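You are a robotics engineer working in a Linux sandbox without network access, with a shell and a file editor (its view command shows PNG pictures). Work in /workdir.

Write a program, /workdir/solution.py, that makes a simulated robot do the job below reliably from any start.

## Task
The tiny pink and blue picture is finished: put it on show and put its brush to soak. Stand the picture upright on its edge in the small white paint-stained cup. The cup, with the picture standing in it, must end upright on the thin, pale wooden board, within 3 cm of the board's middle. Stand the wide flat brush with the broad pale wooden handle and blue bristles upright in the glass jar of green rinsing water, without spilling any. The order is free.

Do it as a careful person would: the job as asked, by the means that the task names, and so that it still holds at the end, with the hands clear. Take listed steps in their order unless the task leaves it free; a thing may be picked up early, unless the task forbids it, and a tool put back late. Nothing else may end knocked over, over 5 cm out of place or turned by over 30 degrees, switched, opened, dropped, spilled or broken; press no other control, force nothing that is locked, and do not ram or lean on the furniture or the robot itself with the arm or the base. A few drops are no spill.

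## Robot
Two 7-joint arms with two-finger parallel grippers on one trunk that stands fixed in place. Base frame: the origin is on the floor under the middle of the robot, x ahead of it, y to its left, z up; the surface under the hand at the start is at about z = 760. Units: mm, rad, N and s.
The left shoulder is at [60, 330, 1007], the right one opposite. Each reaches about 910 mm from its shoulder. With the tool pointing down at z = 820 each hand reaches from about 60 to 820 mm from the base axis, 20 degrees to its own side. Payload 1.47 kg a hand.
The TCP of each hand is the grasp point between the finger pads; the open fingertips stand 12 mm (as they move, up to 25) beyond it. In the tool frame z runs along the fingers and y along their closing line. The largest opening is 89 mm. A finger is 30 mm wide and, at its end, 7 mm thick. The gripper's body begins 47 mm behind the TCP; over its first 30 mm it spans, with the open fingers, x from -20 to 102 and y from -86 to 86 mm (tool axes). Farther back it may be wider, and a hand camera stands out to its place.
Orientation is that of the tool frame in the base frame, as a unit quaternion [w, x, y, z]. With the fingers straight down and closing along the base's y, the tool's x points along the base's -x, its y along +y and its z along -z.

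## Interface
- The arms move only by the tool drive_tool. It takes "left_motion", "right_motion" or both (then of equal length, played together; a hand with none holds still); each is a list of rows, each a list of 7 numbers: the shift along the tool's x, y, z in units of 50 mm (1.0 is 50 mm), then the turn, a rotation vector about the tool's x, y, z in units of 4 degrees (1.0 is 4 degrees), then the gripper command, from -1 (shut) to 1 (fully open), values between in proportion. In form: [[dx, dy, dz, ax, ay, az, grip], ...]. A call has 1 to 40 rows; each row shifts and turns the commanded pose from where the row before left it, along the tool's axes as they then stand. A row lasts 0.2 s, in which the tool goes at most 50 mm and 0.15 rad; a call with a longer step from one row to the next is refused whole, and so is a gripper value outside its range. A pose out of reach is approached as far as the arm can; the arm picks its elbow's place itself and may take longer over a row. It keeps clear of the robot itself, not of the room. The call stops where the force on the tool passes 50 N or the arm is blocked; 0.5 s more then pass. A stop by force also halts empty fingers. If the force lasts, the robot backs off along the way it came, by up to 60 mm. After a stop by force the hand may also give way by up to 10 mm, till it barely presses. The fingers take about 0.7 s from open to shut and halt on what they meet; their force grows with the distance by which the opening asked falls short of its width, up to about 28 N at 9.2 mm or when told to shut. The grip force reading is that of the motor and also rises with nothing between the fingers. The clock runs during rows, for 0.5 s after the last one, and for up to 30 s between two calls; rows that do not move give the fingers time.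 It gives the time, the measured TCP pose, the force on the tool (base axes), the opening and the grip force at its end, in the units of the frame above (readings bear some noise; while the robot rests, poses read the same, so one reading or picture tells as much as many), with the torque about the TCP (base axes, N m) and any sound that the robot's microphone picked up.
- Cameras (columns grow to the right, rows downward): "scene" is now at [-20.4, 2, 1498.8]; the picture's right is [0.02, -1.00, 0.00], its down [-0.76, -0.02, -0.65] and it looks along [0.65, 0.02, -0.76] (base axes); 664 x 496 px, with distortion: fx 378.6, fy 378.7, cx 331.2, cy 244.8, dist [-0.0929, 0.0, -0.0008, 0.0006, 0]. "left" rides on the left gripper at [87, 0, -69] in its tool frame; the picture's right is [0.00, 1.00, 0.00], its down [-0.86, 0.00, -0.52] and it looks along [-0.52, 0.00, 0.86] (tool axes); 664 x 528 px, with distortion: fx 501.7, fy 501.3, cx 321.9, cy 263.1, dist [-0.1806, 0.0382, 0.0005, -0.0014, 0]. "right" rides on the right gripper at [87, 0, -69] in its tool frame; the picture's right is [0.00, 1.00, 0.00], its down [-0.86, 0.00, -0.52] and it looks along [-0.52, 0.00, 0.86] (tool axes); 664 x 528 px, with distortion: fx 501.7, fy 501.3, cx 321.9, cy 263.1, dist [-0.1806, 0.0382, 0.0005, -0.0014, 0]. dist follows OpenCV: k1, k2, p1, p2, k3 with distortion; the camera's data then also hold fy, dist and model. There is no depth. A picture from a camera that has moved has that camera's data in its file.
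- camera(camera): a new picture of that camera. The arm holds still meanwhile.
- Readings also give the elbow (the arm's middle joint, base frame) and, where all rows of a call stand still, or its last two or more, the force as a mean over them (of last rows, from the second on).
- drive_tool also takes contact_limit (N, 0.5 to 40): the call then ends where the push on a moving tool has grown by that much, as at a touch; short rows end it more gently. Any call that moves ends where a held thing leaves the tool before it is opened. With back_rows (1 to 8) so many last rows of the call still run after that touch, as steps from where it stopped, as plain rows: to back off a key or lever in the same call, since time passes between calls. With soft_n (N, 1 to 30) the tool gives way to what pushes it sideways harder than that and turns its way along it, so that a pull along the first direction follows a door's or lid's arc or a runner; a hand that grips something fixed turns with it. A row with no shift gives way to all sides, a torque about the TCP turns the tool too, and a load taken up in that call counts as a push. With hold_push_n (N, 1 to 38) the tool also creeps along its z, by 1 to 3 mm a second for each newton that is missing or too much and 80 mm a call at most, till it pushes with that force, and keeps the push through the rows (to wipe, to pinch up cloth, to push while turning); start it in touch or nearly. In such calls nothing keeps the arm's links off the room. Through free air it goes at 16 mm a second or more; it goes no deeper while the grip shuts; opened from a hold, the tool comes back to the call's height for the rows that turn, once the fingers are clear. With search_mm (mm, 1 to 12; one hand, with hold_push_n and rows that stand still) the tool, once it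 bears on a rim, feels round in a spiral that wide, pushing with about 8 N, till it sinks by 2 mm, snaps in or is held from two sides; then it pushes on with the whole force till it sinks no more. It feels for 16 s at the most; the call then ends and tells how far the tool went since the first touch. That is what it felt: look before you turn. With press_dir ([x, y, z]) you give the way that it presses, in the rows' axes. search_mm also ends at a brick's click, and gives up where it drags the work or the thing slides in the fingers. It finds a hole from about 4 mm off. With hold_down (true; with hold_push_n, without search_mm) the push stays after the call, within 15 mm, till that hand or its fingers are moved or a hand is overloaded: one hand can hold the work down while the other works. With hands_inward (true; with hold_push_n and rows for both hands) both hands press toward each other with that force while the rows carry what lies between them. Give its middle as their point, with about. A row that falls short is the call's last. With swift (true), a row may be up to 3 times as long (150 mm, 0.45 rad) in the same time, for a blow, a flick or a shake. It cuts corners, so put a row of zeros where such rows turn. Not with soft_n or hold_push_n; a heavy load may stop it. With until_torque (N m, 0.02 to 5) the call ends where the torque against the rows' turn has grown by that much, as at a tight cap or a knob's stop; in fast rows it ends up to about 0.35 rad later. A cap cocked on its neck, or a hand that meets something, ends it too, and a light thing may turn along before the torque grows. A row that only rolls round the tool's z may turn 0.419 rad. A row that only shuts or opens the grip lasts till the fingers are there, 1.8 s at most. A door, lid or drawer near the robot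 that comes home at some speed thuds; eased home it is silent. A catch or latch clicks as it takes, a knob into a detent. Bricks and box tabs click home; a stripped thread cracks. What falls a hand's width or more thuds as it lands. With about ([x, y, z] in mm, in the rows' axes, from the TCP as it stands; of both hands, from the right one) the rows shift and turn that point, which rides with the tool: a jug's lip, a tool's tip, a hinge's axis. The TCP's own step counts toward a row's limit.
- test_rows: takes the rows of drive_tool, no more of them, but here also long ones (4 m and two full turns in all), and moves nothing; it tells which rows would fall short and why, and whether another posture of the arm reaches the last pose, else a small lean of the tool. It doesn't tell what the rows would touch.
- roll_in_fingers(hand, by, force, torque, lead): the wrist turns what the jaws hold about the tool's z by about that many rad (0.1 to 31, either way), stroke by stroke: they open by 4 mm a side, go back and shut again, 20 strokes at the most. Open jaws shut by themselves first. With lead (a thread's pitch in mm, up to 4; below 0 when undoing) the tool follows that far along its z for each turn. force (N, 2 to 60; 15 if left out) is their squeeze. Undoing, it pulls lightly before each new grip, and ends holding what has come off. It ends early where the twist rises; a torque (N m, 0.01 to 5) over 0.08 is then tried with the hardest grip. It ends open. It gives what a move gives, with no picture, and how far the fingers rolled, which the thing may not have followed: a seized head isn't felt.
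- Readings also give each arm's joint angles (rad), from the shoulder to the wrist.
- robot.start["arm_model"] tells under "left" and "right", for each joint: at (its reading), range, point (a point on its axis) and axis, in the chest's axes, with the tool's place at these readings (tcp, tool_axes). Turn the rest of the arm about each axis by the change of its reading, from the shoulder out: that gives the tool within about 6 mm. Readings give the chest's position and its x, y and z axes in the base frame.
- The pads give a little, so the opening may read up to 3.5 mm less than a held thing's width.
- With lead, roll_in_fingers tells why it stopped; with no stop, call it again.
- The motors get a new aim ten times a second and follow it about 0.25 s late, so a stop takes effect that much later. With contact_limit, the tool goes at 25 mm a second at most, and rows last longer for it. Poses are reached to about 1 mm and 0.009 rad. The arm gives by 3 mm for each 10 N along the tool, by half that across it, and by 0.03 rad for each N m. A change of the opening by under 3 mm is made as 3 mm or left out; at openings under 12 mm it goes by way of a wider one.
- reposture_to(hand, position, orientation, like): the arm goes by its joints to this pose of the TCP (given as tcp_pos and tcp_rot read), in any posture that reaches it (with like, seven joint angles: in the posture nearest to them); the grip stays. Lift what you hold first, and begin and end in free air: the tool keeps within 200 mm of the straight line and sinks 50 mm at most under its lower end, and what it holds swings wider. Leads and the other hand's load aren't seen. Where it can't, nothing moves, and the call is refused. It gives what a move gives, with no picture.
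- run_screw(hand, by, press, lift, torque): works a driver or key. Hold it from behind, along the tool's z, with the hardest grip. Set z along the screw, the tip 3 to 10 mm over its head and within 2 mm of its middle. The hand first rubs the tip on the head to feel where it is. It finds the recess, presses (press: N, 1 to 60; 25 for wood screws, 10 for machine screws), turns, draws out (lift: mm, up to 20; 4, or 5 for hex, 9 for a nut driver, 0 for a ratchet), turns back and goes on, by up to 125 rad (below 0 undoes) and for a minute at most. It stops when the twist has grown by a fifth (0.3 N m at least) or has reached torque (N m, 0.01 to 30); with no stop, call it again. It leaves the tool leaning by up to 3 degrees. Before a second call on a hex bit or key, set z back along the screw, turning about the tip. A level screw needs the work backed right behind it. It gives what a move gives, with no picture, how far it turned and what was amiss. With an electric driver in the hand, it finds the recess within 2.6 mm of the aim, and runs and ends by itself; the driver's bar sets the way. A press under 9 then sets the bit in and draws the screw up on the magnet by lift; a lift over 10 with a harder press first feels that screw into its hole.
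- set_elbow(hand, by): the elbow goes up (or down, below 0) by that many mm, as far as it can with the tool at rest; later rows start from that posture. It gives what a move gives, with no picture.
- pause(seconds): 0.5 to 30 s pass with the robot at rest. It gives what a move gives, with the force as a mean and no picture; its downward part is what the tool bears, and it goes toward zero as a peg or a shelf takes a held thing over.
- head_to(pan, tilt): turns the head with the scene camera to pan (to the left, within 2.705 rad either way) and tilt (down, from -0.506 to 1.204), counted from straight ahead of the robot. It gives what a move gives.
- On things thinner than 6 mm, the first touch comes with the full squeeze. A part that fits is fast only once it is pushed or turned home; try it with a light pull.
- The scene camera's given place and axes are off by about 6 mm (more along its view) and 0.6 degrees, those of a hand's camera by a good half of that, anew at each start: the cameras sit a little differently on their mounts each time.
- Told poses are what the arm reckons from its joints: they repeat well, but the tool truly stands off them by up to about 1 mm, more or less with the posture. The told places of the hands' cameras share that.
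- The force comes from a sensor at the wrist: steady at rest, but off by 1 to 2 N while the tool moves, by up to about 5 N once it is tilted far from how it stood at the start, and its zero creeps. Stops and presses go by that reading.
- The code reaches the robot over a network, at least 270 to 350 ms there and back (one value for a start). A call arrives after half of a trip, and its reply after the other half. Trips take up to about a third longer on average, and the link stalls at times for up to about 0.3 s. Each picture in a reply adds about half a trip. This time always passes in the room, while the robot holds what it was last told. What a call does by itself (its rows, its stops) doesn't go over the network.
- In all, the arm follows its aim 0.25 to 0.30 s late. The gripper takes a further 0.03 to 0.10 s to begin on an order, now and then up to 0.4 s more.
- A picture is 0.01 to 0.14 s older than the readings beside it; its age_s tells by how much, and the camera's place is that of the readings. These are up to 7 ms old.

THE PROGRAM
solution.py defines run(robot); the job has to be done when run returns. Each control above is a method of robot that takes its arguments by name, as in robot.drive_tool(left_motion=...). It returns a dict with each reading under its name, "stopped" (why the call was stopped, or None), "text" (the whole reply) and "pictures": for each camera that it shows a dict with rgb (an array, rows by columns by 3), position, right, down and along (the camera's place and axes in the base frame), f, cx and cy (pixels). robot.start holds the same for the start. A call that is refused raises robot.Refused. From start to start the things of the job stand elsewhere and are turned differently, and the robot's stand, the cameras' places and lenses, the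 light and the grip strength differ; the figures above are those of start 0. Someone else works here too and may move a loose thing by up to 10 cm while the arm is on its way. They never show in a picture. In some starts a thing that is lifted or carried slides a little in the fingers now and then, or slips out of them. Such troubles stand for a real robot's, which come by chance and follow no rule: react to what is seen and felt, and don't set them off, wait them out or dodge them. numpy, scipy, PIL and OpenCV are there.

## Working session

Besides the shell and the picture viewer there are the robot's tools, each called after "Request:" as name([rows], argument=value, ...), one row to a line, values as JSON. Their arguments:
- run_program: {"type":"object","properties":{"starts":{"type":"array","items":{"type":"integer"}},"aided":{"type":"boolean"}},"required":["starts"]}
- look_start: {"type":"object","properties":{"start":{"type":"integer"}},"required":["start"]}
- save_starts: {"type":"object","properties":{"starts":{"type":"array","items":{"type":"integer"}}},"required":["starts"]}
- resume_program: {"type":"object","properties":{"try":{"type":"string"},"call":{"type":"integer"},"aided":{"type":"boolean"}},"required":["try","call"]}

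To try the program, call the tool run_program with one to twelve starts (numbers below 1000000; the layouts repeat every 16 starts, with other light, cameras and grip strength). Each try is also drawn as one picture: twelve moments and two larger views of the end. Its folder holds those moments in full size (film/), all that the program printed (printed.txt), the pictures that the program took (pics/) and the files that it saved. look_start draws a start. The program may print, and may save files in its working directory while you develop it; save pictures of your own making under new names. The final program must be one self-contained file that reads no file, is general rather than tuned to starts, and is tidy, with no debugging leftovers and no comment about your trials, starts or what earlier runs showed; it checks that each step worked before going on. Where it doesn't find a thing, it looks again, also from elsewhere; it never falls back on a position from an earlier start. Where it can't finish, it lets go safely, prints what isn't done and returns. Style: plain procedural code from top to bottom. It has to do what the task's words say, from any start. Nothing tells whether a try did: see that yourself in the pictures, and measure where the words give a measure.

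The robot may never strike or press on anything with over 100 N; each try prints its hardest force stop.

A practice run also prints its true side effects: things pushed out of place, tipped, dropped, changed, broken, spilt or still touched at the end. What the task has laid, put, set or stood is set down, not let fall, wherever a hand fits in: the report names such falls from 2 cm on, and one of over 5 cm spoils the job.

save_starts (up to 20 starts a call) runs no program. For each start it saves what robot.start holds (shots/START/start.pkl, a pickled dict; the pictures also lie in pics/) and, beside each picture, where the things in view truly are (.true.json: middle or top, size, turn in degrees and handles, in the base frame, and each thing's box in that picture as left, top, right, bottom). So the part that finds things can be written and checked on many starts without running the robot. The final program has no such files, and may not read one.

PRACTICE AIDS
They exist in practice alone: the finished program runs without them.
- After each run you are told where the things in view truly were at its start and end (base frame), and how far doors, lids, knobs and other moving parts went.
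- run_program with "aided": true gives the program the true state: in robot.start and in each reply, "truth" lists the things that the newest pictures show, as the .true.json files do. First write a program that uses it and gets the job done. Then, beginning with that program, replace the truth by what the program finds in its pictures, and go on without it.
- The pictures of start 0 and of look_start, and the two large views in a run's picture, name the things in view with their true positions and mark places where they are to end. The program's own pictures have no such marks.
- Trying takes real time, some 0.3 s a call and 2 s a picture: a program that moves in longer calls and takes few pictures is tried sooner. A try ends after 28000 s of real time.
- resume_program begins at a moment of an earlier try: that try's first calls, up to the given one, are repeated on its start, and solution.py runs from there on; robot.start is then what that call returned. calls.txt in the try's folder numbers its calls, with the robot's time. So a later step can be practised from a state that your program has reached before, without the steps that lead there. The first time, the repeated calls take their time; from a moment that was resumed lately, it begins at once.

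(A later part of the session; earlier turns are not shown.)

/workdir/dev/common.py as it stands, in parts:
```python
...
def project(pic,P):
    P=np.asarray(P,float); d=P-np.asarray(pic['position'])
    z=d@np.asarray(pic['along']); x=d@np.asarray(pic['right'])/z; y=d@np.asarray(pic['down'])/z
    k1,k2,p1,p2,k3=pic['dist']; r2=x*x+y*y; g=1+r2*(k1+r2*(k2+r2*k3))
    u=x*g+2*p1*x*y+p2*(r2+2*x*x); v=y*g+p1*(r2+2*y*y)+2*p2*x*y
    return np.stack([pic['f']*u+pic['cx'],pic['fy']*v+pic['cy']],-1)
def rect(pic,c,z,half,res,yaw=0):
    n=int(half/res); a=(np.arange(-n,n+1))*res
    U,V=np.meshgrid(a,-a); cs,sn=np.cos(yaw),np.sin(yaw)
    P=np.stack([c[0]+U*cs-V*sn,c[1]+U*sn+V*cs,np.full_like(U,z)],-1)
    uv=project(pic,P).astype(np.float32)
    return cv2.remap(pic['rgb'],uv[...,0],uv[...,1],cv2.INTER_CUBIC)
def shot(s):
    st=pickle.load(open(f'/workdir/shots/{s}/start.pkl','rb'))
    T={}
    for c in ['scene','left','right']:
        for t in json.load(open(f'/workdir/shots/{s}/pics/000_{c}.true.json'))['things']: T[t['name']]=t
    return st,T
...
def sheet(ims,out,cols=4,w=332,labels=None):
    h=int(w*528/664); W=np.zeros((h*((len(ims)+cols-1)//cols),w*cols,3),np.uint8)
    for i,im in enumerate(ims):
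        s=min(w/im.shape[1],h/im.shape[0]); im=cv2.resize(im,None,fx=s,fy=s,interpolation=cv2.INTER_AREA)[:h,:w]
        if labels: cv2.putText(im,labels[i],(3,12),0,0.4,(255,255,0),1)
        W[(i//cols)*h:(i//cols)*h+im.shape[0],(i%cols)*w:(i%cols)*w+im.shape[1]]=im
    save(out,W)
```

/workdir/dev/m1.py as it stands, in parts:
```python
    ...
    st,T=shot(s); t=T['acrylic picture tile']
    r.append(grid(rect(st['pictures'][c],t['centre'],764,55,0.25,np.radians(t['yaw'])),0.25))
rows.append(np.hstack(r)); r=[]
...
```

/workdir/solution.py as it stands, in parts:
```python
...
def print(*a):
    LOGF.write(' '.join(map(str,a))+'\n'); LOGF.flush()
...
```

```bash
cd /workdir; cat >> dev/common.py <<'E'
NAMES={'tile':'acrylic picture tile','cup':'white mixing cup','board':'birch plaque','brush':'flat wash brush','jar':'rinsing jar'}
def tpose(k,t): return np.array([*t['centre'][:2],np.radians(t.get('yaw',0)-(54 if k=='tile' else 0))])
E
cat > dev/colors.py <<'E'
import sys; sys.path.insert(0,'dev')
from common import *
import collections
np.set_printoptions(precision=2,suppress=True,linewidth=200)
D=collections.defaultdict(list)
def patch(pic,pose,z,u0,u1,v0,v1):
    U,V=np.meshgrid(np.linspace(u0,u1,9),np.linspace(v0,v1,9)); c,s=np.cos(pose[2]),np.sin(pose[2])
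    uv=project(pic,np.stack([pose[0]+U*c-V*s,pose[1]+U*s+V*c,U*0+z],-1)).reshape(-1,2).round().astype(int)
    h,w=pic['rgb'].shape[:2]
    if uv.min()<0 or uv[:,0].max()>=w or uv[:,1].max()>=(h if h<500 else 340): return None
    return np.median(pic['rgb'][uv[:,1],uv[:,0]],0)
for s in range(56):
    st,T=shot(s); P={k:tpose(k,T[n]) for k,n in NAMES.items() if n in T}
    for c,pic in st['pictures'].items():
        px=pic['rgb'].reshape(-1,3).astype(float)[::7]+1
        lum=px.mean(1); ok=(px.max(1)<245)&(lum>np.percentile(lum,80))&(px.min(1)>0.6*px.max(1))
        white=np.median(px[ok]/px[ok][:,1:2],0)
        dark=np.median((px/px[:,1:2])[(lum<np.percentile(lum,40))],0)
        D['white',c=='scene'].append(np.r_[np.log(white[[0,2]]),0,0,0,0,np.median(lum[ok])])
        D['dark',c=='scene'].append(np.r_[np.log(dark[[0,2]]),np.log(dark/white)[[0,2]],0,0,np.percentile(lum,20)])
        for nm,k,z,box in (('board','board',769,(-45,45,-28,28)),('handle','brush',766,(-65,15,-2,2)),('bristle','brush',765,(61,67,-2,2)),('ferrule','brush',765,(32,50,-2,2)),('water','jar',815,(-20,20,-20,20)),('cup','cup',820,(-18,18,-18,18)),('tileblue','tile',764,(-25,25,-1,3)),('tilepink','tile',764,(-25,25,-16,-14))):
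            if k not in P: continue
            v=patch(pic,P[k],z,*box)
            if v is None: continue
            r=(v+1)/(v[1]+1)
            D[nm,c=='scene'].append(np.r_[np.log(r)[[0,2]],np.log(r/white)[[0,2]],np.log(r/dark)[[0,2]],v.mean()])
for k in sorted(D):
    A=np.array(D[k]); q=np.percentile(A,[3,50,97],axis=0).T
    print('%-9s'%k[0],'S' if k[1] else 'H',len(A),'raw',q[0],q[1],'/white',q[2],q[3],'/dark',q[4],q[5],'lum',q[6].round())
# mean tile
L=[]
for s in range(56):
    st,T=shot(s); t=tpose('tile',T[NAMES['tile']])
    for c in ('left','right'):
        im=rect(st['pictures'][c],t,764,45,0.5,t[2]); L.append(im)
E
python3 dev/colors.py
```

```text
board     H 67 raw [0.09 0.17 0.22] [-0.44 -0.39 -0.29] /white [0.06 0.14 0.18] [-0.33 -0.27 -0.19] /dark [0.   0.08 0.11] [-0.23 -0.21 -0.15] lum [157. 186. 214.]
board     S 56 raw [0.13 0.19 0.25] [-0.49 -0.42 -0.34] /white [0.16 0.18 0.2 ] [-0.39 -0.34 -0.3 ] /dark [0.1  0.13 0.16] [-0.28 -0.24 -0.2 ] lum [114. 144. 176.]
bristle   H 71 raw [-0.54 -0.41 -0.31] [0.05 0.1  0.15] /white [-0.58 -0.45 -0.36] [0.16 0.2  0.3 ] /dark [-0.63 -0.51 -0.42] [0.25 0.3  0.33] lum [ 89. 108. 140.]
bristle   S 56 raw [-0.46 -0.32  0.  ] [-0.19  0.08  0.15] /white [-0.48 -0.35  0.01] [-0.12  0.16  0.2 ] /dark [-0.55 -0.38 -0.01] [-0.04  0.26  0.36] lum [ 24.  72. 254.]
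cup       H 71 raw [-0.06  0.01  0.07] [-0.15 -0.1  -0.05] /white [-0.06 -0.02  0.01] [-0.04 -0.01  0.08] /dark [-0.12 -0.08 -0.06] [0.03 0.08 0.11] lum [114. 135. 170.]
cup       S 56 raw [-0.05  0.01  0.05] [-0.16 -0.11 -0.06] /white [-0.04 -0.01  0.  ] [-0.06 -0.04 -0.01] /dark [-0.1  -0.06 -0.02] [0.01 0.07 0.13] lum [ 72. 106. 137.]
dark      H 112 raw [0.01 0.09 0.15] [-0.25 -0.18 -0.1 ] /white [0.02 0.07 0.1 ] [-0.13 -0.09  0.  ] /dark [0. 0. 0.] [0. 0. 0.] lum [26. 31. 39.]
dark      S 56 raw [-0.02  0.07  0.13] [-0.29 -0.18 -0.09] /white [0.01 0.05 0.09] [-0.18 -0.11 -0.05] /dark [0. 0. 0.] [0. 0. 0.] lum [40. 50. 62.]
ferrule   H 70 raw [-0.03  0.    0.05] [-0.08 -0.02  0.01] /white [-0.07 -0.02  0.  ] [0.02 0.08 0.16] /dark [-0.14 -0.09 -0.06] [0.11 0.16 0.22] lum [153. 238. 255.]
ferrule   S 56 raw [-0.11  0.    0.1 ] [-0.18 -0.02  0.07] /white [-0.13 -0.02  0.06] [-0.12  0.05  0.11] /dark [-0.17 -0.07  0.01] [-0.04  0.16  0.22] lum [ 28. 206. 254.]
handle    H 67 raw [0.14 0.22 0.28] [-0.62 -0.53 -0.43] /white [0.12 0.2  0.24] [-0.52 -0.44 -0.3 ] /dark [0.05 0.13 0.17] [-0.42 -0.36 -0.23] lum [139. 181. 205.]
handle    S 56 raw [0.08 0.24 0.33] [-0.76 -0.5  -0.27] /white [0.09 0.22 0.31] [-0.69 -0.43 -0.19] /dark [0.07 0.17 0.23] [-0.58 -0.32 -0.12] lum [ 24. 138. 180.]
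tileblue  H 80 raw [-0.73 -0.54 -0.  ] [-0.    0.26  0.37] /white [-0.74 -0.56 -0.05] [0.13 0.37 0.49] /dark [-0.8  -0.65 -0.11] [0.17 0.45 0.53] lum [ 83. 110. 254.]
tileblue  S 56 raw [-0.71 -0.51  0.05] [-0.04  0.23  0.35] /white [-0.72 -0.55  0.03] [0.02 0.3  0.42] /dark [-0.78 -0.6  -0.  ] [0.14 0.41 0.55] lum [ 57.  76. 113.]
tilepink  H 81 raw [-0.02  0.15  0.23] [-0.13 -0.05  0.03] /white [-0.05  0.12  0.19] [-0.02  0.06  0.17] /dark [-0.12  0.06  0.11] [0.06 0.14 0.21] lum [ 91. 128. 253.]
tilepink  S 56 raw [-0.26  0.15  0.26] [-0.33 -0.06  0.22] /white [-0.27  0.14  0.21] [-0.24  0.01  0.29] /dark [-0.29  0.09  0.14] [-0.1   0.11  0.37] lum [ 21.  77. 107.]
water     H 56 raw [-0.32 -0.24 -0.14] [-0.23 -0.18 -0.11] /white [-0.31 -0.26 -0.21] [-0.12 -0.09  0.03] /dark [-0.36 -0.33 -0.26] [-0.04 -0.    0.05] lum [140. 156. 202.]
water     S 56 raw [-0.31 -0.26 -0.03] [-0.25 -0.2  -0.01] /white [-0.3  -0.28 -0.03] [-0.15 -0.13  0.05] /dark [-0.36 -0.33 -0.08] [-0.08 -0.02  0.14] lum [ 95. 118. 250.]
white     H 112 raw [-0.04  0.02  0.09] [-0.2  -0.1  -0.04] /white [0. 0. 0.] [0. 0. 0.] /dark [0. 0. 0.] [0. 0. 0.] lum [157. 184. 207.]
white     S 56 raw [-0.04  0.02  0.06] [-0.12 -0.07 -0.02] /white [0. 0. 0.] [0. 0. 0.] /dark [0. 0. 0.] [0. 0. 0.] lum [151. 176. 199.]
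```

```bash
cd /workdir; cat > dev/vision.py <<'E'
import cv2
import numpy as np
from scipy import ndimage

TABLE = 760.0

# Each thing: the size and height of the face that is looked for, the picture channel in which its
# outline stands out, and its colour patches (colour, from, to along it, from, to across it).
THINGS = {
    "tile": dict(size=(68, 40), top=4, edge="value", turns=18, patches=[
        ("blue", -30, 30, 0, 4), ("pink", -30, 30, 13, 18)]),
    "brush": dict(size=(148, 16), top=6, edge="value", turns=90, patches=[
        ("wood", -71, 20, 0, 5), ("white", 28, 50, 0, 5), ("blue", 57, 71, 0, 5)]),
    "board": dict(size=(120, 80), top=9, edge="warmth", turns=24, patches=[("wood", -57, 57, 0, 37)]),
    "cup": dict(size=(64,), top=60, edge="whiteness", turns=1, patches=[("white", 0, 29)]),
    "jar": dict(size=(77,), top=55, edge="green", turns=1, patches=[("water", 0, 35)]),
}
CELL = 2.0

def wrap(a): return (a + np.pi) % (2 * np.pi) - np.pi
def ramp(x, low, high):
    return np.clip((x - low) / (high - low), 0, 1)


def add_colours(pic):
    r, g, b = cv2.split(cv2.GaussianBlur(pic["rgb"].astype(np.float32), (0, 0), 0.6))
    value, least = np.maximum(np.maximum(r, g), b), np.minimum(np.minimum(r, g), b)
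    red, blue = np.log((r + 5) / (g + 5)), np.log((b + 5) / (g + 5))
    pic.update(
        value=value, whiteness=least, warmth=r - b, green=g,
        wood=ramp(r - b, 35, 60) * ramp(red, 0.0, 0.06) * ramp(-blue, 0.15, 0.25),
        blue=ramp(b - r, 5, 20) * ramp(blue, -0.08, 0.0),
        pink=ramp(red, 0.0, 0.08) * ramp(blue, -0.26, -0.16) * ramp(r, 45, 70),
        water=ramp(-red, 0.07, 0.15) * ramp(-red, 0.55, 0.42) * ramp(blue, -0.4, -0.3) * ramp(-blue, 0.0, 0.07) * ramp(g, 75, 105),
        white=ramp(least, 45, 65) * ramp(abs(red), 0.2, 0.12) * ramp(blue, -0.32, -0.22))
    return pic


def pixels(pic, points):
    d = points - pic["position"]
    depth = np.maximum(d @ pic["along"], 1.0)
    x, y = d @ pic["right"] / depth, d @ pic["down"] / depth
    k1, k2, p1, p2, k3 = pic["dist"]
    r2 = np.minimum(x * x + y * y, 2.0)
    gain = 1 + r2 * (k1 + r2 * (k2 + r2 * k3))
    u = pic["cx"] + pic["f"] * (x * gain + 2 * p1 * x * y + p2 * (r2 + 2 * x * x))
    v = pic["cy"] + pic["fy"] * (y * gain + p1 * (r2 + 2 * y * y) + 2 * p2 * x * y)
    return u.astype(np.float32), v.astype(np.float32)


def sample(pic, channel, points, outside=0.0):
    return cv2.remap(pic[channel], *pixels(pic, points), cv2.INTER_LINEAR, borderValue=outside)


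def on_plane(plane, xy):
    origin, axes = plane
    return origin + xy @ axes[:, :2].T


def level(z):
    return np.array([0.0, 0.0, z]), np.eye(3)


def spin(yaw):
    return np.array([[np.cos(yaw), -np.sin(yaw)], [np.sin(yaw), np.cos(yaw)]])


def stencils(name, yaw):
    thing = THINGS[name]
    half = np.array(thing["size"]) / 2
    n = int((np.linalg.norm(half) + 14) / CELL)
    u, v = np.moveaxis(np.dstack(np.mgrid[-n:n + 1, -n:n + 1]) * CELL @ spin(yaw), 2, 0)
    if len(half) == 1:
        r = np.hypot(u, v)
        beyond = r - half[0]
        masks = [(colour, (r >= a) & (r <= b)) for colour, a, b in thing["patches"]]
    else:
        beyond = np.maximum(abs(u) - half[0], abs(v) - half[1])
        masks = [(colour, (u >= a) & (u <= b) & (abs(v) >= c) & (abs(v) <= d)) for colour, a, b, c, d in thing["patches"]]
    masks.append(("around", (beyond > 3) & (beyond < 10)))
    return [(colour, (m / m.sum()).astype(np.float32)) for colour, m in masks]


def colour_matches(pic, name, plane, centre, span, count):
    thing = THINGS[name]
    n = int((span + max(thing["size"]) / 2 + 10) / CELL)
    grid = np.dstack(np.mgrid[-n:n + 1, -n:n + 1]) * CELL + centre
    maps = {p[0]: sample(pic, p[0], on_plane(plane, grid)) for p in thing["patches"]}
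    maps["around"] = 1 - maps[thing["patches"][0][0]]
    yaws = np.arange(thing["turns"]) * (2 if name == "brush" else 1) * np.pi / thing["turns"]
    scores = np.array([np.prod([np.maximum(cv2.filter2D(maps[c], -1, k), 0) for c, k in stencils(name, yaw)], 0) for yaw in yaws])
    best = scores.max(0) * (abs(grid - centre).max(2) <= span)
    peaks = np.argwhere((best == ndimage.maximum_filter(best, 15)) & (best > 0.05))
    peaks = sorted(map(tuple, peaks), key=lambda p: -best[p])[:count]
    return [(np.r_[grid[p], yaws[scores[:, p[0], p[1]].argmax()]], best[p]) for p in peaks]


def outline(name):
    half = np.array(THINGS[name]["size"]) / 2
    if len(half) == 1:
        a = np.linspace(0, 2 * np.pi, 72, endpoint=False)
        normals = np.c_[np.cos(a), np.sin(a)]
        return half * normals, normals
    points, normals = [], []
    for n in np.array([(1, 0), (0, 1), (-1, 0), (0, -1)]):
        reach = half @ abs(n[::-1]) - 3
        for t in np.linspace(-reach, reach, 10 + int(reach / 5)):
            points.append(n * half + t * n[::-1])
            normals.append(n)
    return np.array(points), np.array(normals, float)


def fit_outline(pic, name, plane, pose):
    """Fit the outline to the picture's edges; gives the pose and the share of the outline that was seen."""
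    points, normals = outline(name)
    pose = np.array(pose, float)
    pixel = np.linalg.norm(on_plane(plane, pose[:2]) - pic["position"]) / pic["f"]
    step, near = max(0.3, pixel / 2), max(1.3, pixel)
    for window in (7, 5, 3, 3):
        arm, n = points @ spin(pose[2]).T, normals @ spin(pose[2]).T
        offsets = np.arange(-(window + 2 * pixel), window + 2 * pixel, step)
        rays = pose[:2] + arm[:, None] + offsets[:, None] * n[:, None]
        side = (n[:, ::-1] * (1, -1))[:, None]
        profile = np.mean([sample(pic, THINGS[name]["edge"], on_plane(plane, rays + t * side), np.nan) for t in (-1, 0, 1)], 0)
        fall = np.nan_to_num(-ndimage.gaussian_filter1d(profile, 1.5, axis=1, order=1, mode="nearest"))
        at = fall.argmax(1)
        strong = (fall.max(1) > 2.5) & (at > 0) & (at < len(offsets) - 1)
        jacobian = np.c_[n, (arm[:, 0] * n[:, 1] - arm[:, 1] * n[:, 0]) / 40]
        shift = np.zeros(3)
        for scale in (4, 2, 1, 1, 0.7):
            miss = offsets[at] - jacobian @ shift
            weight = strong / (1 + (miss / (scale * near)) ** 2) ** 2
            shift = np.linalg.solve((jacobian.T * weight) @ jacobian + 0.05 * np.eye(3), (jacobian.T * weight) @ offsets[at])
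        pose += shift * (1, 1, 1 / 40)
    return pose, np.mean(strong & (abs(miss) < near))


def find(pic, name, centre, span, plane=None, count=4):
    plane = plane or level(TABLE + THINGS[name]["top"])
    found = []
    for pose, colour in colour_matches(pic, name, plane, np.asarray(centre[:2], float), span, count):
        pose, edge = fit_outline(pic, name, plane, pose)
        found.append((colour * edge ** 2, pose, colour, edge))
    return sorted(found, key=lambda f: -f[0])
E
cat > dev/ev1.py <<'E'
import sys,time; sys.path.insert(0,'dev')
from common import *
import vision as V, collections
np.set_printoptions(precision=2,suppress=True,linewidth=200)
R=collections.defaultdict(list); t0=time.time()
for s in range(0,56,1 if len(sys.argv)<2 else int(sys.argv[1])):
    st,T=shot(s); P={k:tpose(k,T[n]) for k,n in NAMES.items() if n in T}
    for c,pic in st['pictures'].items():
        V.add_colours(pic)
        for k in P:
            F=V.find(pic,k,(470,30),330)
            uv=project(pic,[*P[k][:2],760+V.THINGS[k]['top']]); h,w=pic['rgb'].shape[:2]
            vis=40<uv[0]<w-40 and 40<uv[1]<(h if c=='scene' else 330)
            good=[f for f in F if np.linalg.norm(f[1][:2]-P[k][:2])<22]; bad=[f for f in F if np.linalg.norm(f[1][:2]-P[k][:2])>=22]
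            R[k,c=='scene'].append((s,c,vis,good[0] if good else None,bad[0] if bad else None,P[k]))
pickle.dump(dict(R),open('dev/ev1.pkl','wb'))
for key in sorted(R):
    L=R[key]; g=np.array([[r[3][0],r[3][2],r[3][3]] if r[3] else [0,0,0] for r in L if r[2]]); b=np.array([[r[4][0],r[4][2],r[4][3]] if r[4] else [0,0,0] for r in L])
    print(key,len(g),'true score',np.percentile(g[:,0],[0,10,25,50]),'col',np.percentile(g[:,1],[10,25,50]),'edge',np.percentile(g[:,2],[10,25,50]),'| false',np.percentile(b[:,0],[50,90,100]),'edge',b[:,2].max().round(2))
    print('     low:',[(r[0],r[1][0]) for r in L if r[2] and (not r[3] or r[3][0]<0.15)][:14])
    print('     false:',[(r[0],r[1][0],r[4][1][:2].round().tolist(),round(float(r[4][0]),2)) for r in sorted(L,key=lambda r:-(r[4][0] if r[4] else 0))[:3] if r[4]])
print(time.time()-t0)
E
python3 dev/ev1.py
```

```text
Still running in the background as job /tmp/bash_jobs.1000/b4c880b9db77 (pid 2062).
```

```bash
cat /tmp/bash_jobs.1000/b4c880b9db77/stdout /tmp/bash_jobs.1000/b4c880b9db77/stderr
```

```text
('board', False) 74 true score [0.02 0.42 0.54 0.77] col [0.92 0.96 0.98] edge [0.67 0.75 0.89] | false [0.   0.02 0.07] edge 0.47
     low: [(27, 'l')]
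     false: [(4, 'r', [517.0, 93.0], 0.07), (39, 'l', [359.0, 210.0], 0.06), (37, 'r', [361.0, 181.0], 0.06)]
('board', True) 56 true score [0.53 0.77 0.91 0.97] col [0.95 0.97 0.98] edge [0.88 0.97 1.  ] | false [0.02 0.02 0.04] edge 0.41
     low: []
     false: [(40, 's', [530.0, 340.0], 0.04), (36, 's', [588.0, 377.0], 0.04), (24, 's', [547.0, 348.0], 0.04)]
('brush', False) 59 true score [0.   0.43 0.71 0.97] col [0.81 0.99 1.  ] edge [0.75 0.84 0.99] | false [0.01 0.02 0.07] edge 0.43
     low: [(13, 'r')]
     false: [(51, 'l', [404.0, -22.0], 0.07), (11, 'l', [611.0, 30.0], 0.07), (32, 'l', [379.0, 83.0], 0.04)]
('brush', True) 56 true score [0.48 0.63 0.95 0.98] col [0.96 0.98 0.99] edge [0.8 1.  1. ] | false [0.02 0.04 0.07] edge 0.51
     low: []
     false: [(47, 's', [778.0, 13.0], 0.07), (50, 's', [790.0, 44.0], 0.06), (11, 's', [564.0, -67.0], 0.05)]
('cup', False) 71 true score [0.   0.32 0.66 0.73] col [0.73 0.75 0.79] edge [0.65 0.93 0.96] | false [0.03 0.06 0.13] edge 0.4
     low: [(0, 'l'), (15, 'l'), (31, 'l'), (32, 'l'), (47, 'l')]
     false: [(47, 'l', [335.0, 6.0], 0.13), (33, 'l', [348.0, 54.0], 0.11), (53, 'l', [396.0, -8.0], 0.09)]
('cup', True) 56 true score [0.   0.29 0.42 0.49] col [0.61 0.67 0.76] edge [0.68 0.75 0.81] | false [0.09 0.13 0.17] edge 0.53
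     low: [(15, 's'), (47, 's')]
     false: [(13, 's', [730.0, -218.0], 0.17), (48, 's', [779.0, -246.0], 0.16), (20, 's', [328.0, -219.0], 0.15)]
('jar', False) 61 true score [0.   0.13 0.19 0.26] col [0.79 0.89 0.93] edge [0.39 0.46 0.53] | false [0.01 0.02 0.1 ] edge 0.43
     low: [(2, 'l'), (8, 'l'), (9, 'l'), (10, 'l'), (11, 'l'), (12, 'r'), (26, 'l'), (41, 'r'), (50, 'r')]
     false: [(27, 'l', [562.0, 151.0], 0.1), (53, 'r', [625.0, 165.0], 0.09), (20, 'l', [560.0, 358.0], 0.05)]
('jar', True) 56 true score [0.06 0.27 0.38 0.6 ] col [0.91 0.95 0.97] edge [0.6  0.68 0.81] | false [0.02 0.07 0.11] edge 0.54
     low: [(15, 's')]
     false: [(51, 's', [518.0, 362.0], 0.11), (20, 's', [561.0, 361.0], 0.11), (36, 's', [567.0, 355.0], 0.09)]
('tile', False) 70 true score [0.07 0.29 0.47 0.66] col [0.44 0.65 0.94] edge [0.76 0.81 0.86] | false [0.01 0.02 0.07] edge 0.52
     low: [(7, 'l'), (49, 'l')]
     false: [(29, 'l', [791.0, -128.0], 0.07), (9, 'l', [801.0, -126.0], 0.04), (49, 'r', [803.0, 93.0], 0.04)]
('tile', True) 56 true score [0.53 0.7  0.83 0.92] col [0.88 0.94 0.95] edge [0.88 0.93 1.  ] | false [0.01 0.03 0.04] edge 0.62
     low: []
     false: [(38, 's', [793.0, -78.0], 0.04), (49, 's', [796.0, -24.0], 0.04), (45, 's', [796.0, -59.0], 0.04)]
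984.6866285800934
```

```bash
cd /workdir; cat > dev/ev2.py <<'E'
import sys,time; sys.path.insert(0,'dev')
from common import *
import vision as V
np.set_printoptions(precision=2,suppress=True,linewidth=200)
R=pickle.load(open('dev/ev1.pkl','rb'))
S={s:shot(s) for s in range(56)}
for k in ('jar','cup','board','tile','brush'):
  for sc in (False,True):
    A=[];E=[];Y=[]
    for s,c,vis,g,b,P in R[k,sc]:
        if g and vis and g[0]>0.15:
            cam=S[s][0]['pictures'][c]['position']; t=(P[:2]-cam[:2])/(cam[2]-760-V.THINGS[k]['top'])
            A+=list(t); E+=list(g[1][:2]-P[:2]); Y.append(np.degrees(V.wrap(2*(g[1][2]-P[2]))/2))
    A=np.array(A);E=np.array(E); dz=A@E/(A@A)
    print(k,sc,'dz',dz.round(2),'rms',np.std(E-dz*A).round(2),'max',abs(E).max().round(1),'yaw',np.percentile(Y,[0,10,50,90,100]) if k not in ('jar','cup') else '')
for k,sizes in (('jar',(72,74,75,76,77,78,79,80)),('cup',(62,63,64,65))):
  for d in sizes:
    V.THINGS[k]['size']=(d,); e=[]
    for s,c,vis,g,b,P in R[k,False]:
        if g and vis:
            pic=S[s][0]['pictures'][c]
            if 'green' not in pic: V.add_colours(pic)
            e.append(V.fit_outline(pic,k,V.level(760+V.THINGS[k]['top']),g[1])[1])
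    print(k,d,np.percentile(e,[10,50,90]))
ims=[];lab=[]
for k,s,c in [('board',27,'left'),('brush',13,'right'),('cup',15,'left'),('cup',47,'left'),('cup',15,'scene'),('cup',47,'scene'),('jar',15,'scene'),('jar',2,'left'),('jar',8,'left'),('jar',12,'right'),('tile',7,'left'),('tile',49,'left')]:
    st,T=S[s]; ims.append(rect(st['pictures'][c],T[NAMES[k]]['centre'],760+V.THINGS[k]['top'],90,0.75)); lab.append(f'{k} {s} {c}')
sheet(ims,'dev/m5.png',cols=6,w=240,labels=lab)
E
python3 dev/ev2.py
```

```text
jar False dz -1.72 rms 3.59 max 10.2 yaw 
jar True dz 0.48 rms 7.63 max 19.0 yaw 
cup False dz 0.51 rms 3.36 max 10.6 yaw 
cup True dz 2.02 rms 7.04 max 16.7 yaw 
board False dz -0.68 rms 3.69 max 12.2 yaw [-0.86 -0.47 -0.06  0.73  1.12]
board True dz 1.61 rms 6.79 max 17.1 yaw [-0.9  -0.68 -0.11  0.59  1.12]
tile False dz -0.18 rms 3.26 max 9.6 yaw [-0.84  0.11  0.86  1.4   1.86]
tile True dz 3.18 rms 6.28 max 16.1 yaw [-0.48  0.09  0.84  1.45  1.91]
brush False dz 0.16 rms 3.07 max 8.5 yaw [-0.88 -0.75 -0.17  0.39  0.69]
brush True dz -0.16 rms 6.55 max 15.5 yaw [-1.35 -0.7  -0.28  0.54  1.46]
jar 72 [0.31 0.35 0.43]
jar 74 [0.35 0.4  0.44]
jar 75 [0.36 0.42 0.49]
jar 76 [0.39 0.47 0.54]
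jar 77 [0.42 0.53 0.71]
jar 78 [0.47 0.72 0.83]
jar 79 [0.58 0.78 0.86]
jar 80 [0.62 0.76 0.85]
cup 62 [0.42 0.54 0.79]
cup 63 [0.51 0.92 0.97]
cup 64 [0.78 0.96 1.  ]
cup 65 [0.92 0.96 0.99]
```

View /workdir/dev/m5.png

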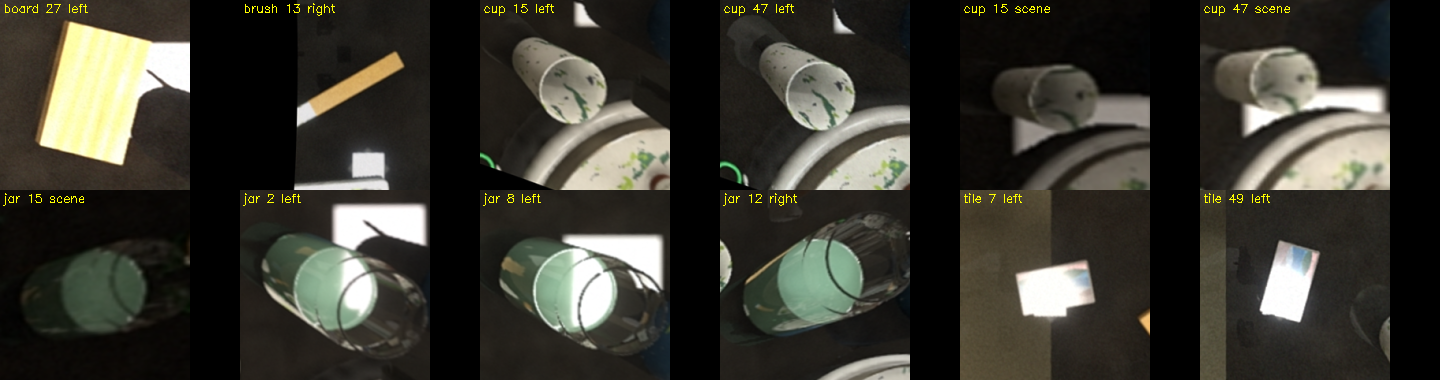

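```bash
cd /workdir; python3 - <<'E'
s=open('dev/vision.py').read()
a=s.index('# Each thing'); b=s.index('def wrap')
s=s[:a]+'''# For each thing: the size and height of the face that is looked for, the picture channel in which
# its outline stands out, how many turns of it look different, and its colour patches as
# (colour, range along it, range to either side of its middle line).
THINGS = {
    "tile": dict(size=(68, 40), top=4, edge="value", yaws=np.arange(0, 180, 6),
                 patches=[("blue", (-28, 28), (0, 3)), ("pink", (-28, 28), (14, 17))]),
    "brush": dict(size=(148, 16), top=6, edge="value", yaws=np.arange(0, 360, 3),
                  patches=[("wood", (-68, 18), (0, 3)), ("white", (30, 48), (0, 3)), ("blue", (59, 69), (0, 3))]),
    "board": dict(size=(120, 80), top=9, edge="warmth", yaws=np.arange(0, 180, 4),
                  patches=[("wood", (-54, 54), (12, 34))]),
    "cup": dict(size=(64.5,), top=60, edge="whiteness", yaws=[0], patches=[("white", (-20, 20), (7, 20))]),
    "jar": dict(size=(79,), top=56, edge="green", yaws=[0], patches=[("water", (-25, 25), (8, 25))]),
}
CELL = 2.0

'''+s[b:]
a=s.index('    pic.update('); b=s.index('def pixels')
s=s[:a]+'''    glare = 0.5 * ramp(least, 170, 230)
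    pic.update(
        value=value, whiteness=least, warmth=r - b, green=g,
        wood=ramp(r - b, 28, 50) * ramp(red, -0.06, 0.0) * ramp(-blue, 0.12, 0.22),
        blue=np.maximum(glare, ramp(b - r, 4, 16) * ramp(blue, -0.08, 0.0)),
        pink=np.maximum(glare, ramp(red, 0.0, 0.08) * ramp(blue, -0.26, -0.16) * ramp(r, 40, 60)),
        water=np.maximum(glare, ramp(-red, 0.05, 0.13) * ramp(-red, 0.55, 0.42) * ramp(blue, -0.4, -0.3)
                         * ramp(-blue, 0.0, 0.07) * ramp(g, 45, 70)),
        white=ramp(least, 35, 55) * ramp(abs(red), 0.2, 0.12) * ramp(blue, -0.32, -0.22))
    return pic


'''+s[b:]
a=s.index('def stencils'); b=s.index('def outline')
s=s[:a]+'''def rough_matches(pic, name, plane, centre, span):
    """The few best places for a thing by its colours and outline, as (pose, colour score)."""
    thing = THINGS[name]
    n = int((span + np.linalg.norm(thing["size"]) / 2) / CELL) + 3
    grid = np.dstack(np.mgrid[-n:n + 1, -n:n + 1]) * CELL + centre
    points = on_plane(plane, grid)
    patches = [(sample(pic, colour, points),
                np.array([(u, side * v) for u in np.linspace(*along, 6) for v in across for side in (1, -1)]))
               for colour, along, across in thing["patches"]]
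    slope = np.nan_to_num(np.gradient(cv2.GaussianBlur(sample(pic, thing["edge"], points, np.nan), (5, 5), 0.9)))
    slope /= np.hypot(*slope) + 3
    likely = cv2.blur(patches[0][0], (min(thing["size"]) // 2 if False else int(min(thing["size"]) / CELL),) * 2) > 0.15
    cells = np.flatnonzero(likely & (abs(grid - centre).max(2) <= span))[:, None]
    rim, normals = outline(name)
    best = np.zeros((3, likely.size))
    for yaw in np.radians(thing["yaws"]):
        def under(image, xy):
            return image.take(cells + np.rint(xy @ spin(yaw).T / CELL).astype(int) @ (2 * n + 1, 1))
        colour = np.prod([under(image, xy).mean(1) for image, xy in patches], 0)
        edge = -sum(under(slope[k], rim) @ (normals @ spin(yaw).T)[:, k] for k in (0, 1)) / len(rim)
        better = colour * edge > best[0, cells[:, 0]]
        best[:, cells[better, 0]] = np.array([colour * edge, colour, np.full(len(cells), yaw)])[:, better]
    score = best[0].reshape(likely.shape)
    peaks = np.flatnonzero((score == ndimage.maximum_filter(score, 9)) & (score > 0.03))
    return [(np.r_[grid.reshape(-1, 2)[i], best[2, i]], best[1, i]) for i in peaks[np.argsort(-best[0, peaks])][:5]]


'''.replace("min(thing[\"size\"]) // 2 if False else ","")+s[b:]
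s=s.replace("colour_matches(pic, name, plane, np.asarray(centre[:2], float), span, count)","rough_matches(pic, name, plane, np.asarray(centre[:2], float), span)")
s=s.replace("for window in (7, 5, 3, 3):","for window in (5, 3, 3):")
open('dev/vision.py','w').write(s)
E
sed -i 's/(54 if k/(53.15 if k/' dev/common.py; timeout 570 python3 dev/ev1.py 3
```

```text
('board', False) 27 true score [0.23 0.29 0.54 0.78] col [0.98 1.   1.  ] edge [0.54 0.74 0.88] | false [0.12 0.17 0.2 ] edge 0.51
     low: []
     false: [(3, 'r', [414.0, -2.0], 0.2), (18, 'l', [438.0, 234.0], 0.17), (30, 'l', [379.0, -54.0], 0.17)]
('board', True) 19 true score [0.34 0.9  0.95 1.  ] col [1. 1. 1.] edge [0.95 0.97 1.  ] | false [0.12 0.13 0.17] edge 0.46
     low: []
     false: [(42, 's', [280.0, 246.0], 0.17), (6, 's', [444.0, 158.0], 0.14), (54, 's', [447.0, 155.0], 0.13)]
('brush', False) 20 true score [0.32 0.47 0.71 0.85] col [0.83 1.   1.  ] edge [0.76 0.84 0.92] | false [0.03 0.05 0.17] edge 0.59
     low: []
     false: [(51, 'l', [404.0, -19.0], 0.17), (12, 'l', [629.0, 148.0], 0.09), (12, 'r', [400.0, -124.0], 0.07)]
('brush', True) 19 true score [0.42 0.58 0.99 1.  ] col [0.95 1.   1.  ] edge [0.78 0.99 1.  ] | false [0.03 0.1  0.14] edge 0.64
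     low: []
     false: [(3, 's', [514.0, -113.0], 0.14), (51, 's', [539.0, -102.0], 0.12), (12, 's', [408.0, -133.0], 0.1)]
('cup', False) 25 true score [0.   0.66 0.82 0.9 ] col [0.92 0.96 0.99] edge [0.82 0.94 0.96] | false [0.1  0.15 0.21] edge 0.46
     low: [(0, 'l')]
     false: [(39, 'l', [629.0, 78.0], 0.21), (45, 'r', [697.0, -177.0], 0.16), (24, 'l', [614.0, -7.0], 0.16)]
('cup', True) 19 true score [0.   0.48 0.69 0.82] col [0.72 0.99 1.  ] edge [0.62 0.85 0.9 ] | false [0.18 0.24 0.26] edge 0.51
     low: [(15, 's'), (36, 's')]
     false: [(12, 's', [726.0, -258.0], 0.26), (27, 's', [690.0, -206.0], 0.25), (36, 's', [644.0, -234.0], 0.24)]
('jar', False) 15 true score [0.25 0.33 0.5  0.6 ] col [0.96 0.99 1.  ] edge [0.62 0.71 0.78] | false [0.09 0.15 0.18] edge 0.68
     low: []
     false: [(45, 'r', [612.0, -71.0], 0.18), (3, 'l', [505.0, 255.0], 0.16), (27, 'r', [561.0, 107.0], 0.16)]
('jar', True) 19 true score [0.46 0.57 0.77 0.87] col [0.99 1.   1.  ] edge [0.79 0.92 0.93] | false [0.14 0.24 0.31] edge 0.67
     low: []
     false: [(27, 's', [553.0, 140.0], 0.31), (24, 's', [586.0, -7.0], 0.26), (36, 's', [472.0, -65.0], 0.24)]
('tile', False) 25 true score [0.3  0.42 0.6  0.74] col [0.74 0.78 0.99] edge [0.71 0.83 0.9 ] | false [0.05 0.08 0.13] edge 0.62
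     low: []
     false: [(39, 'l', [380.0, 51.0], 0.13), (42, 'l', [628.0, 104.0], 0.11), (36, 'l', [704.0, 62.0], 0.08)]
('tile', True) 19 true score [0.75 0.76 0.83 0.93] col [0.94 0.95 0.97] edge [0.91 0.95 0.98] | false [0.06 0.08 0.09] edge 0.64
     low: []
     false: [(24, 's', [671.0, -128.0], 0.09), (36, 's', [461.0, 283.0], 0.09), (42, 's', [571.0, -63.0], 0.08)]
45.334983825683594
```

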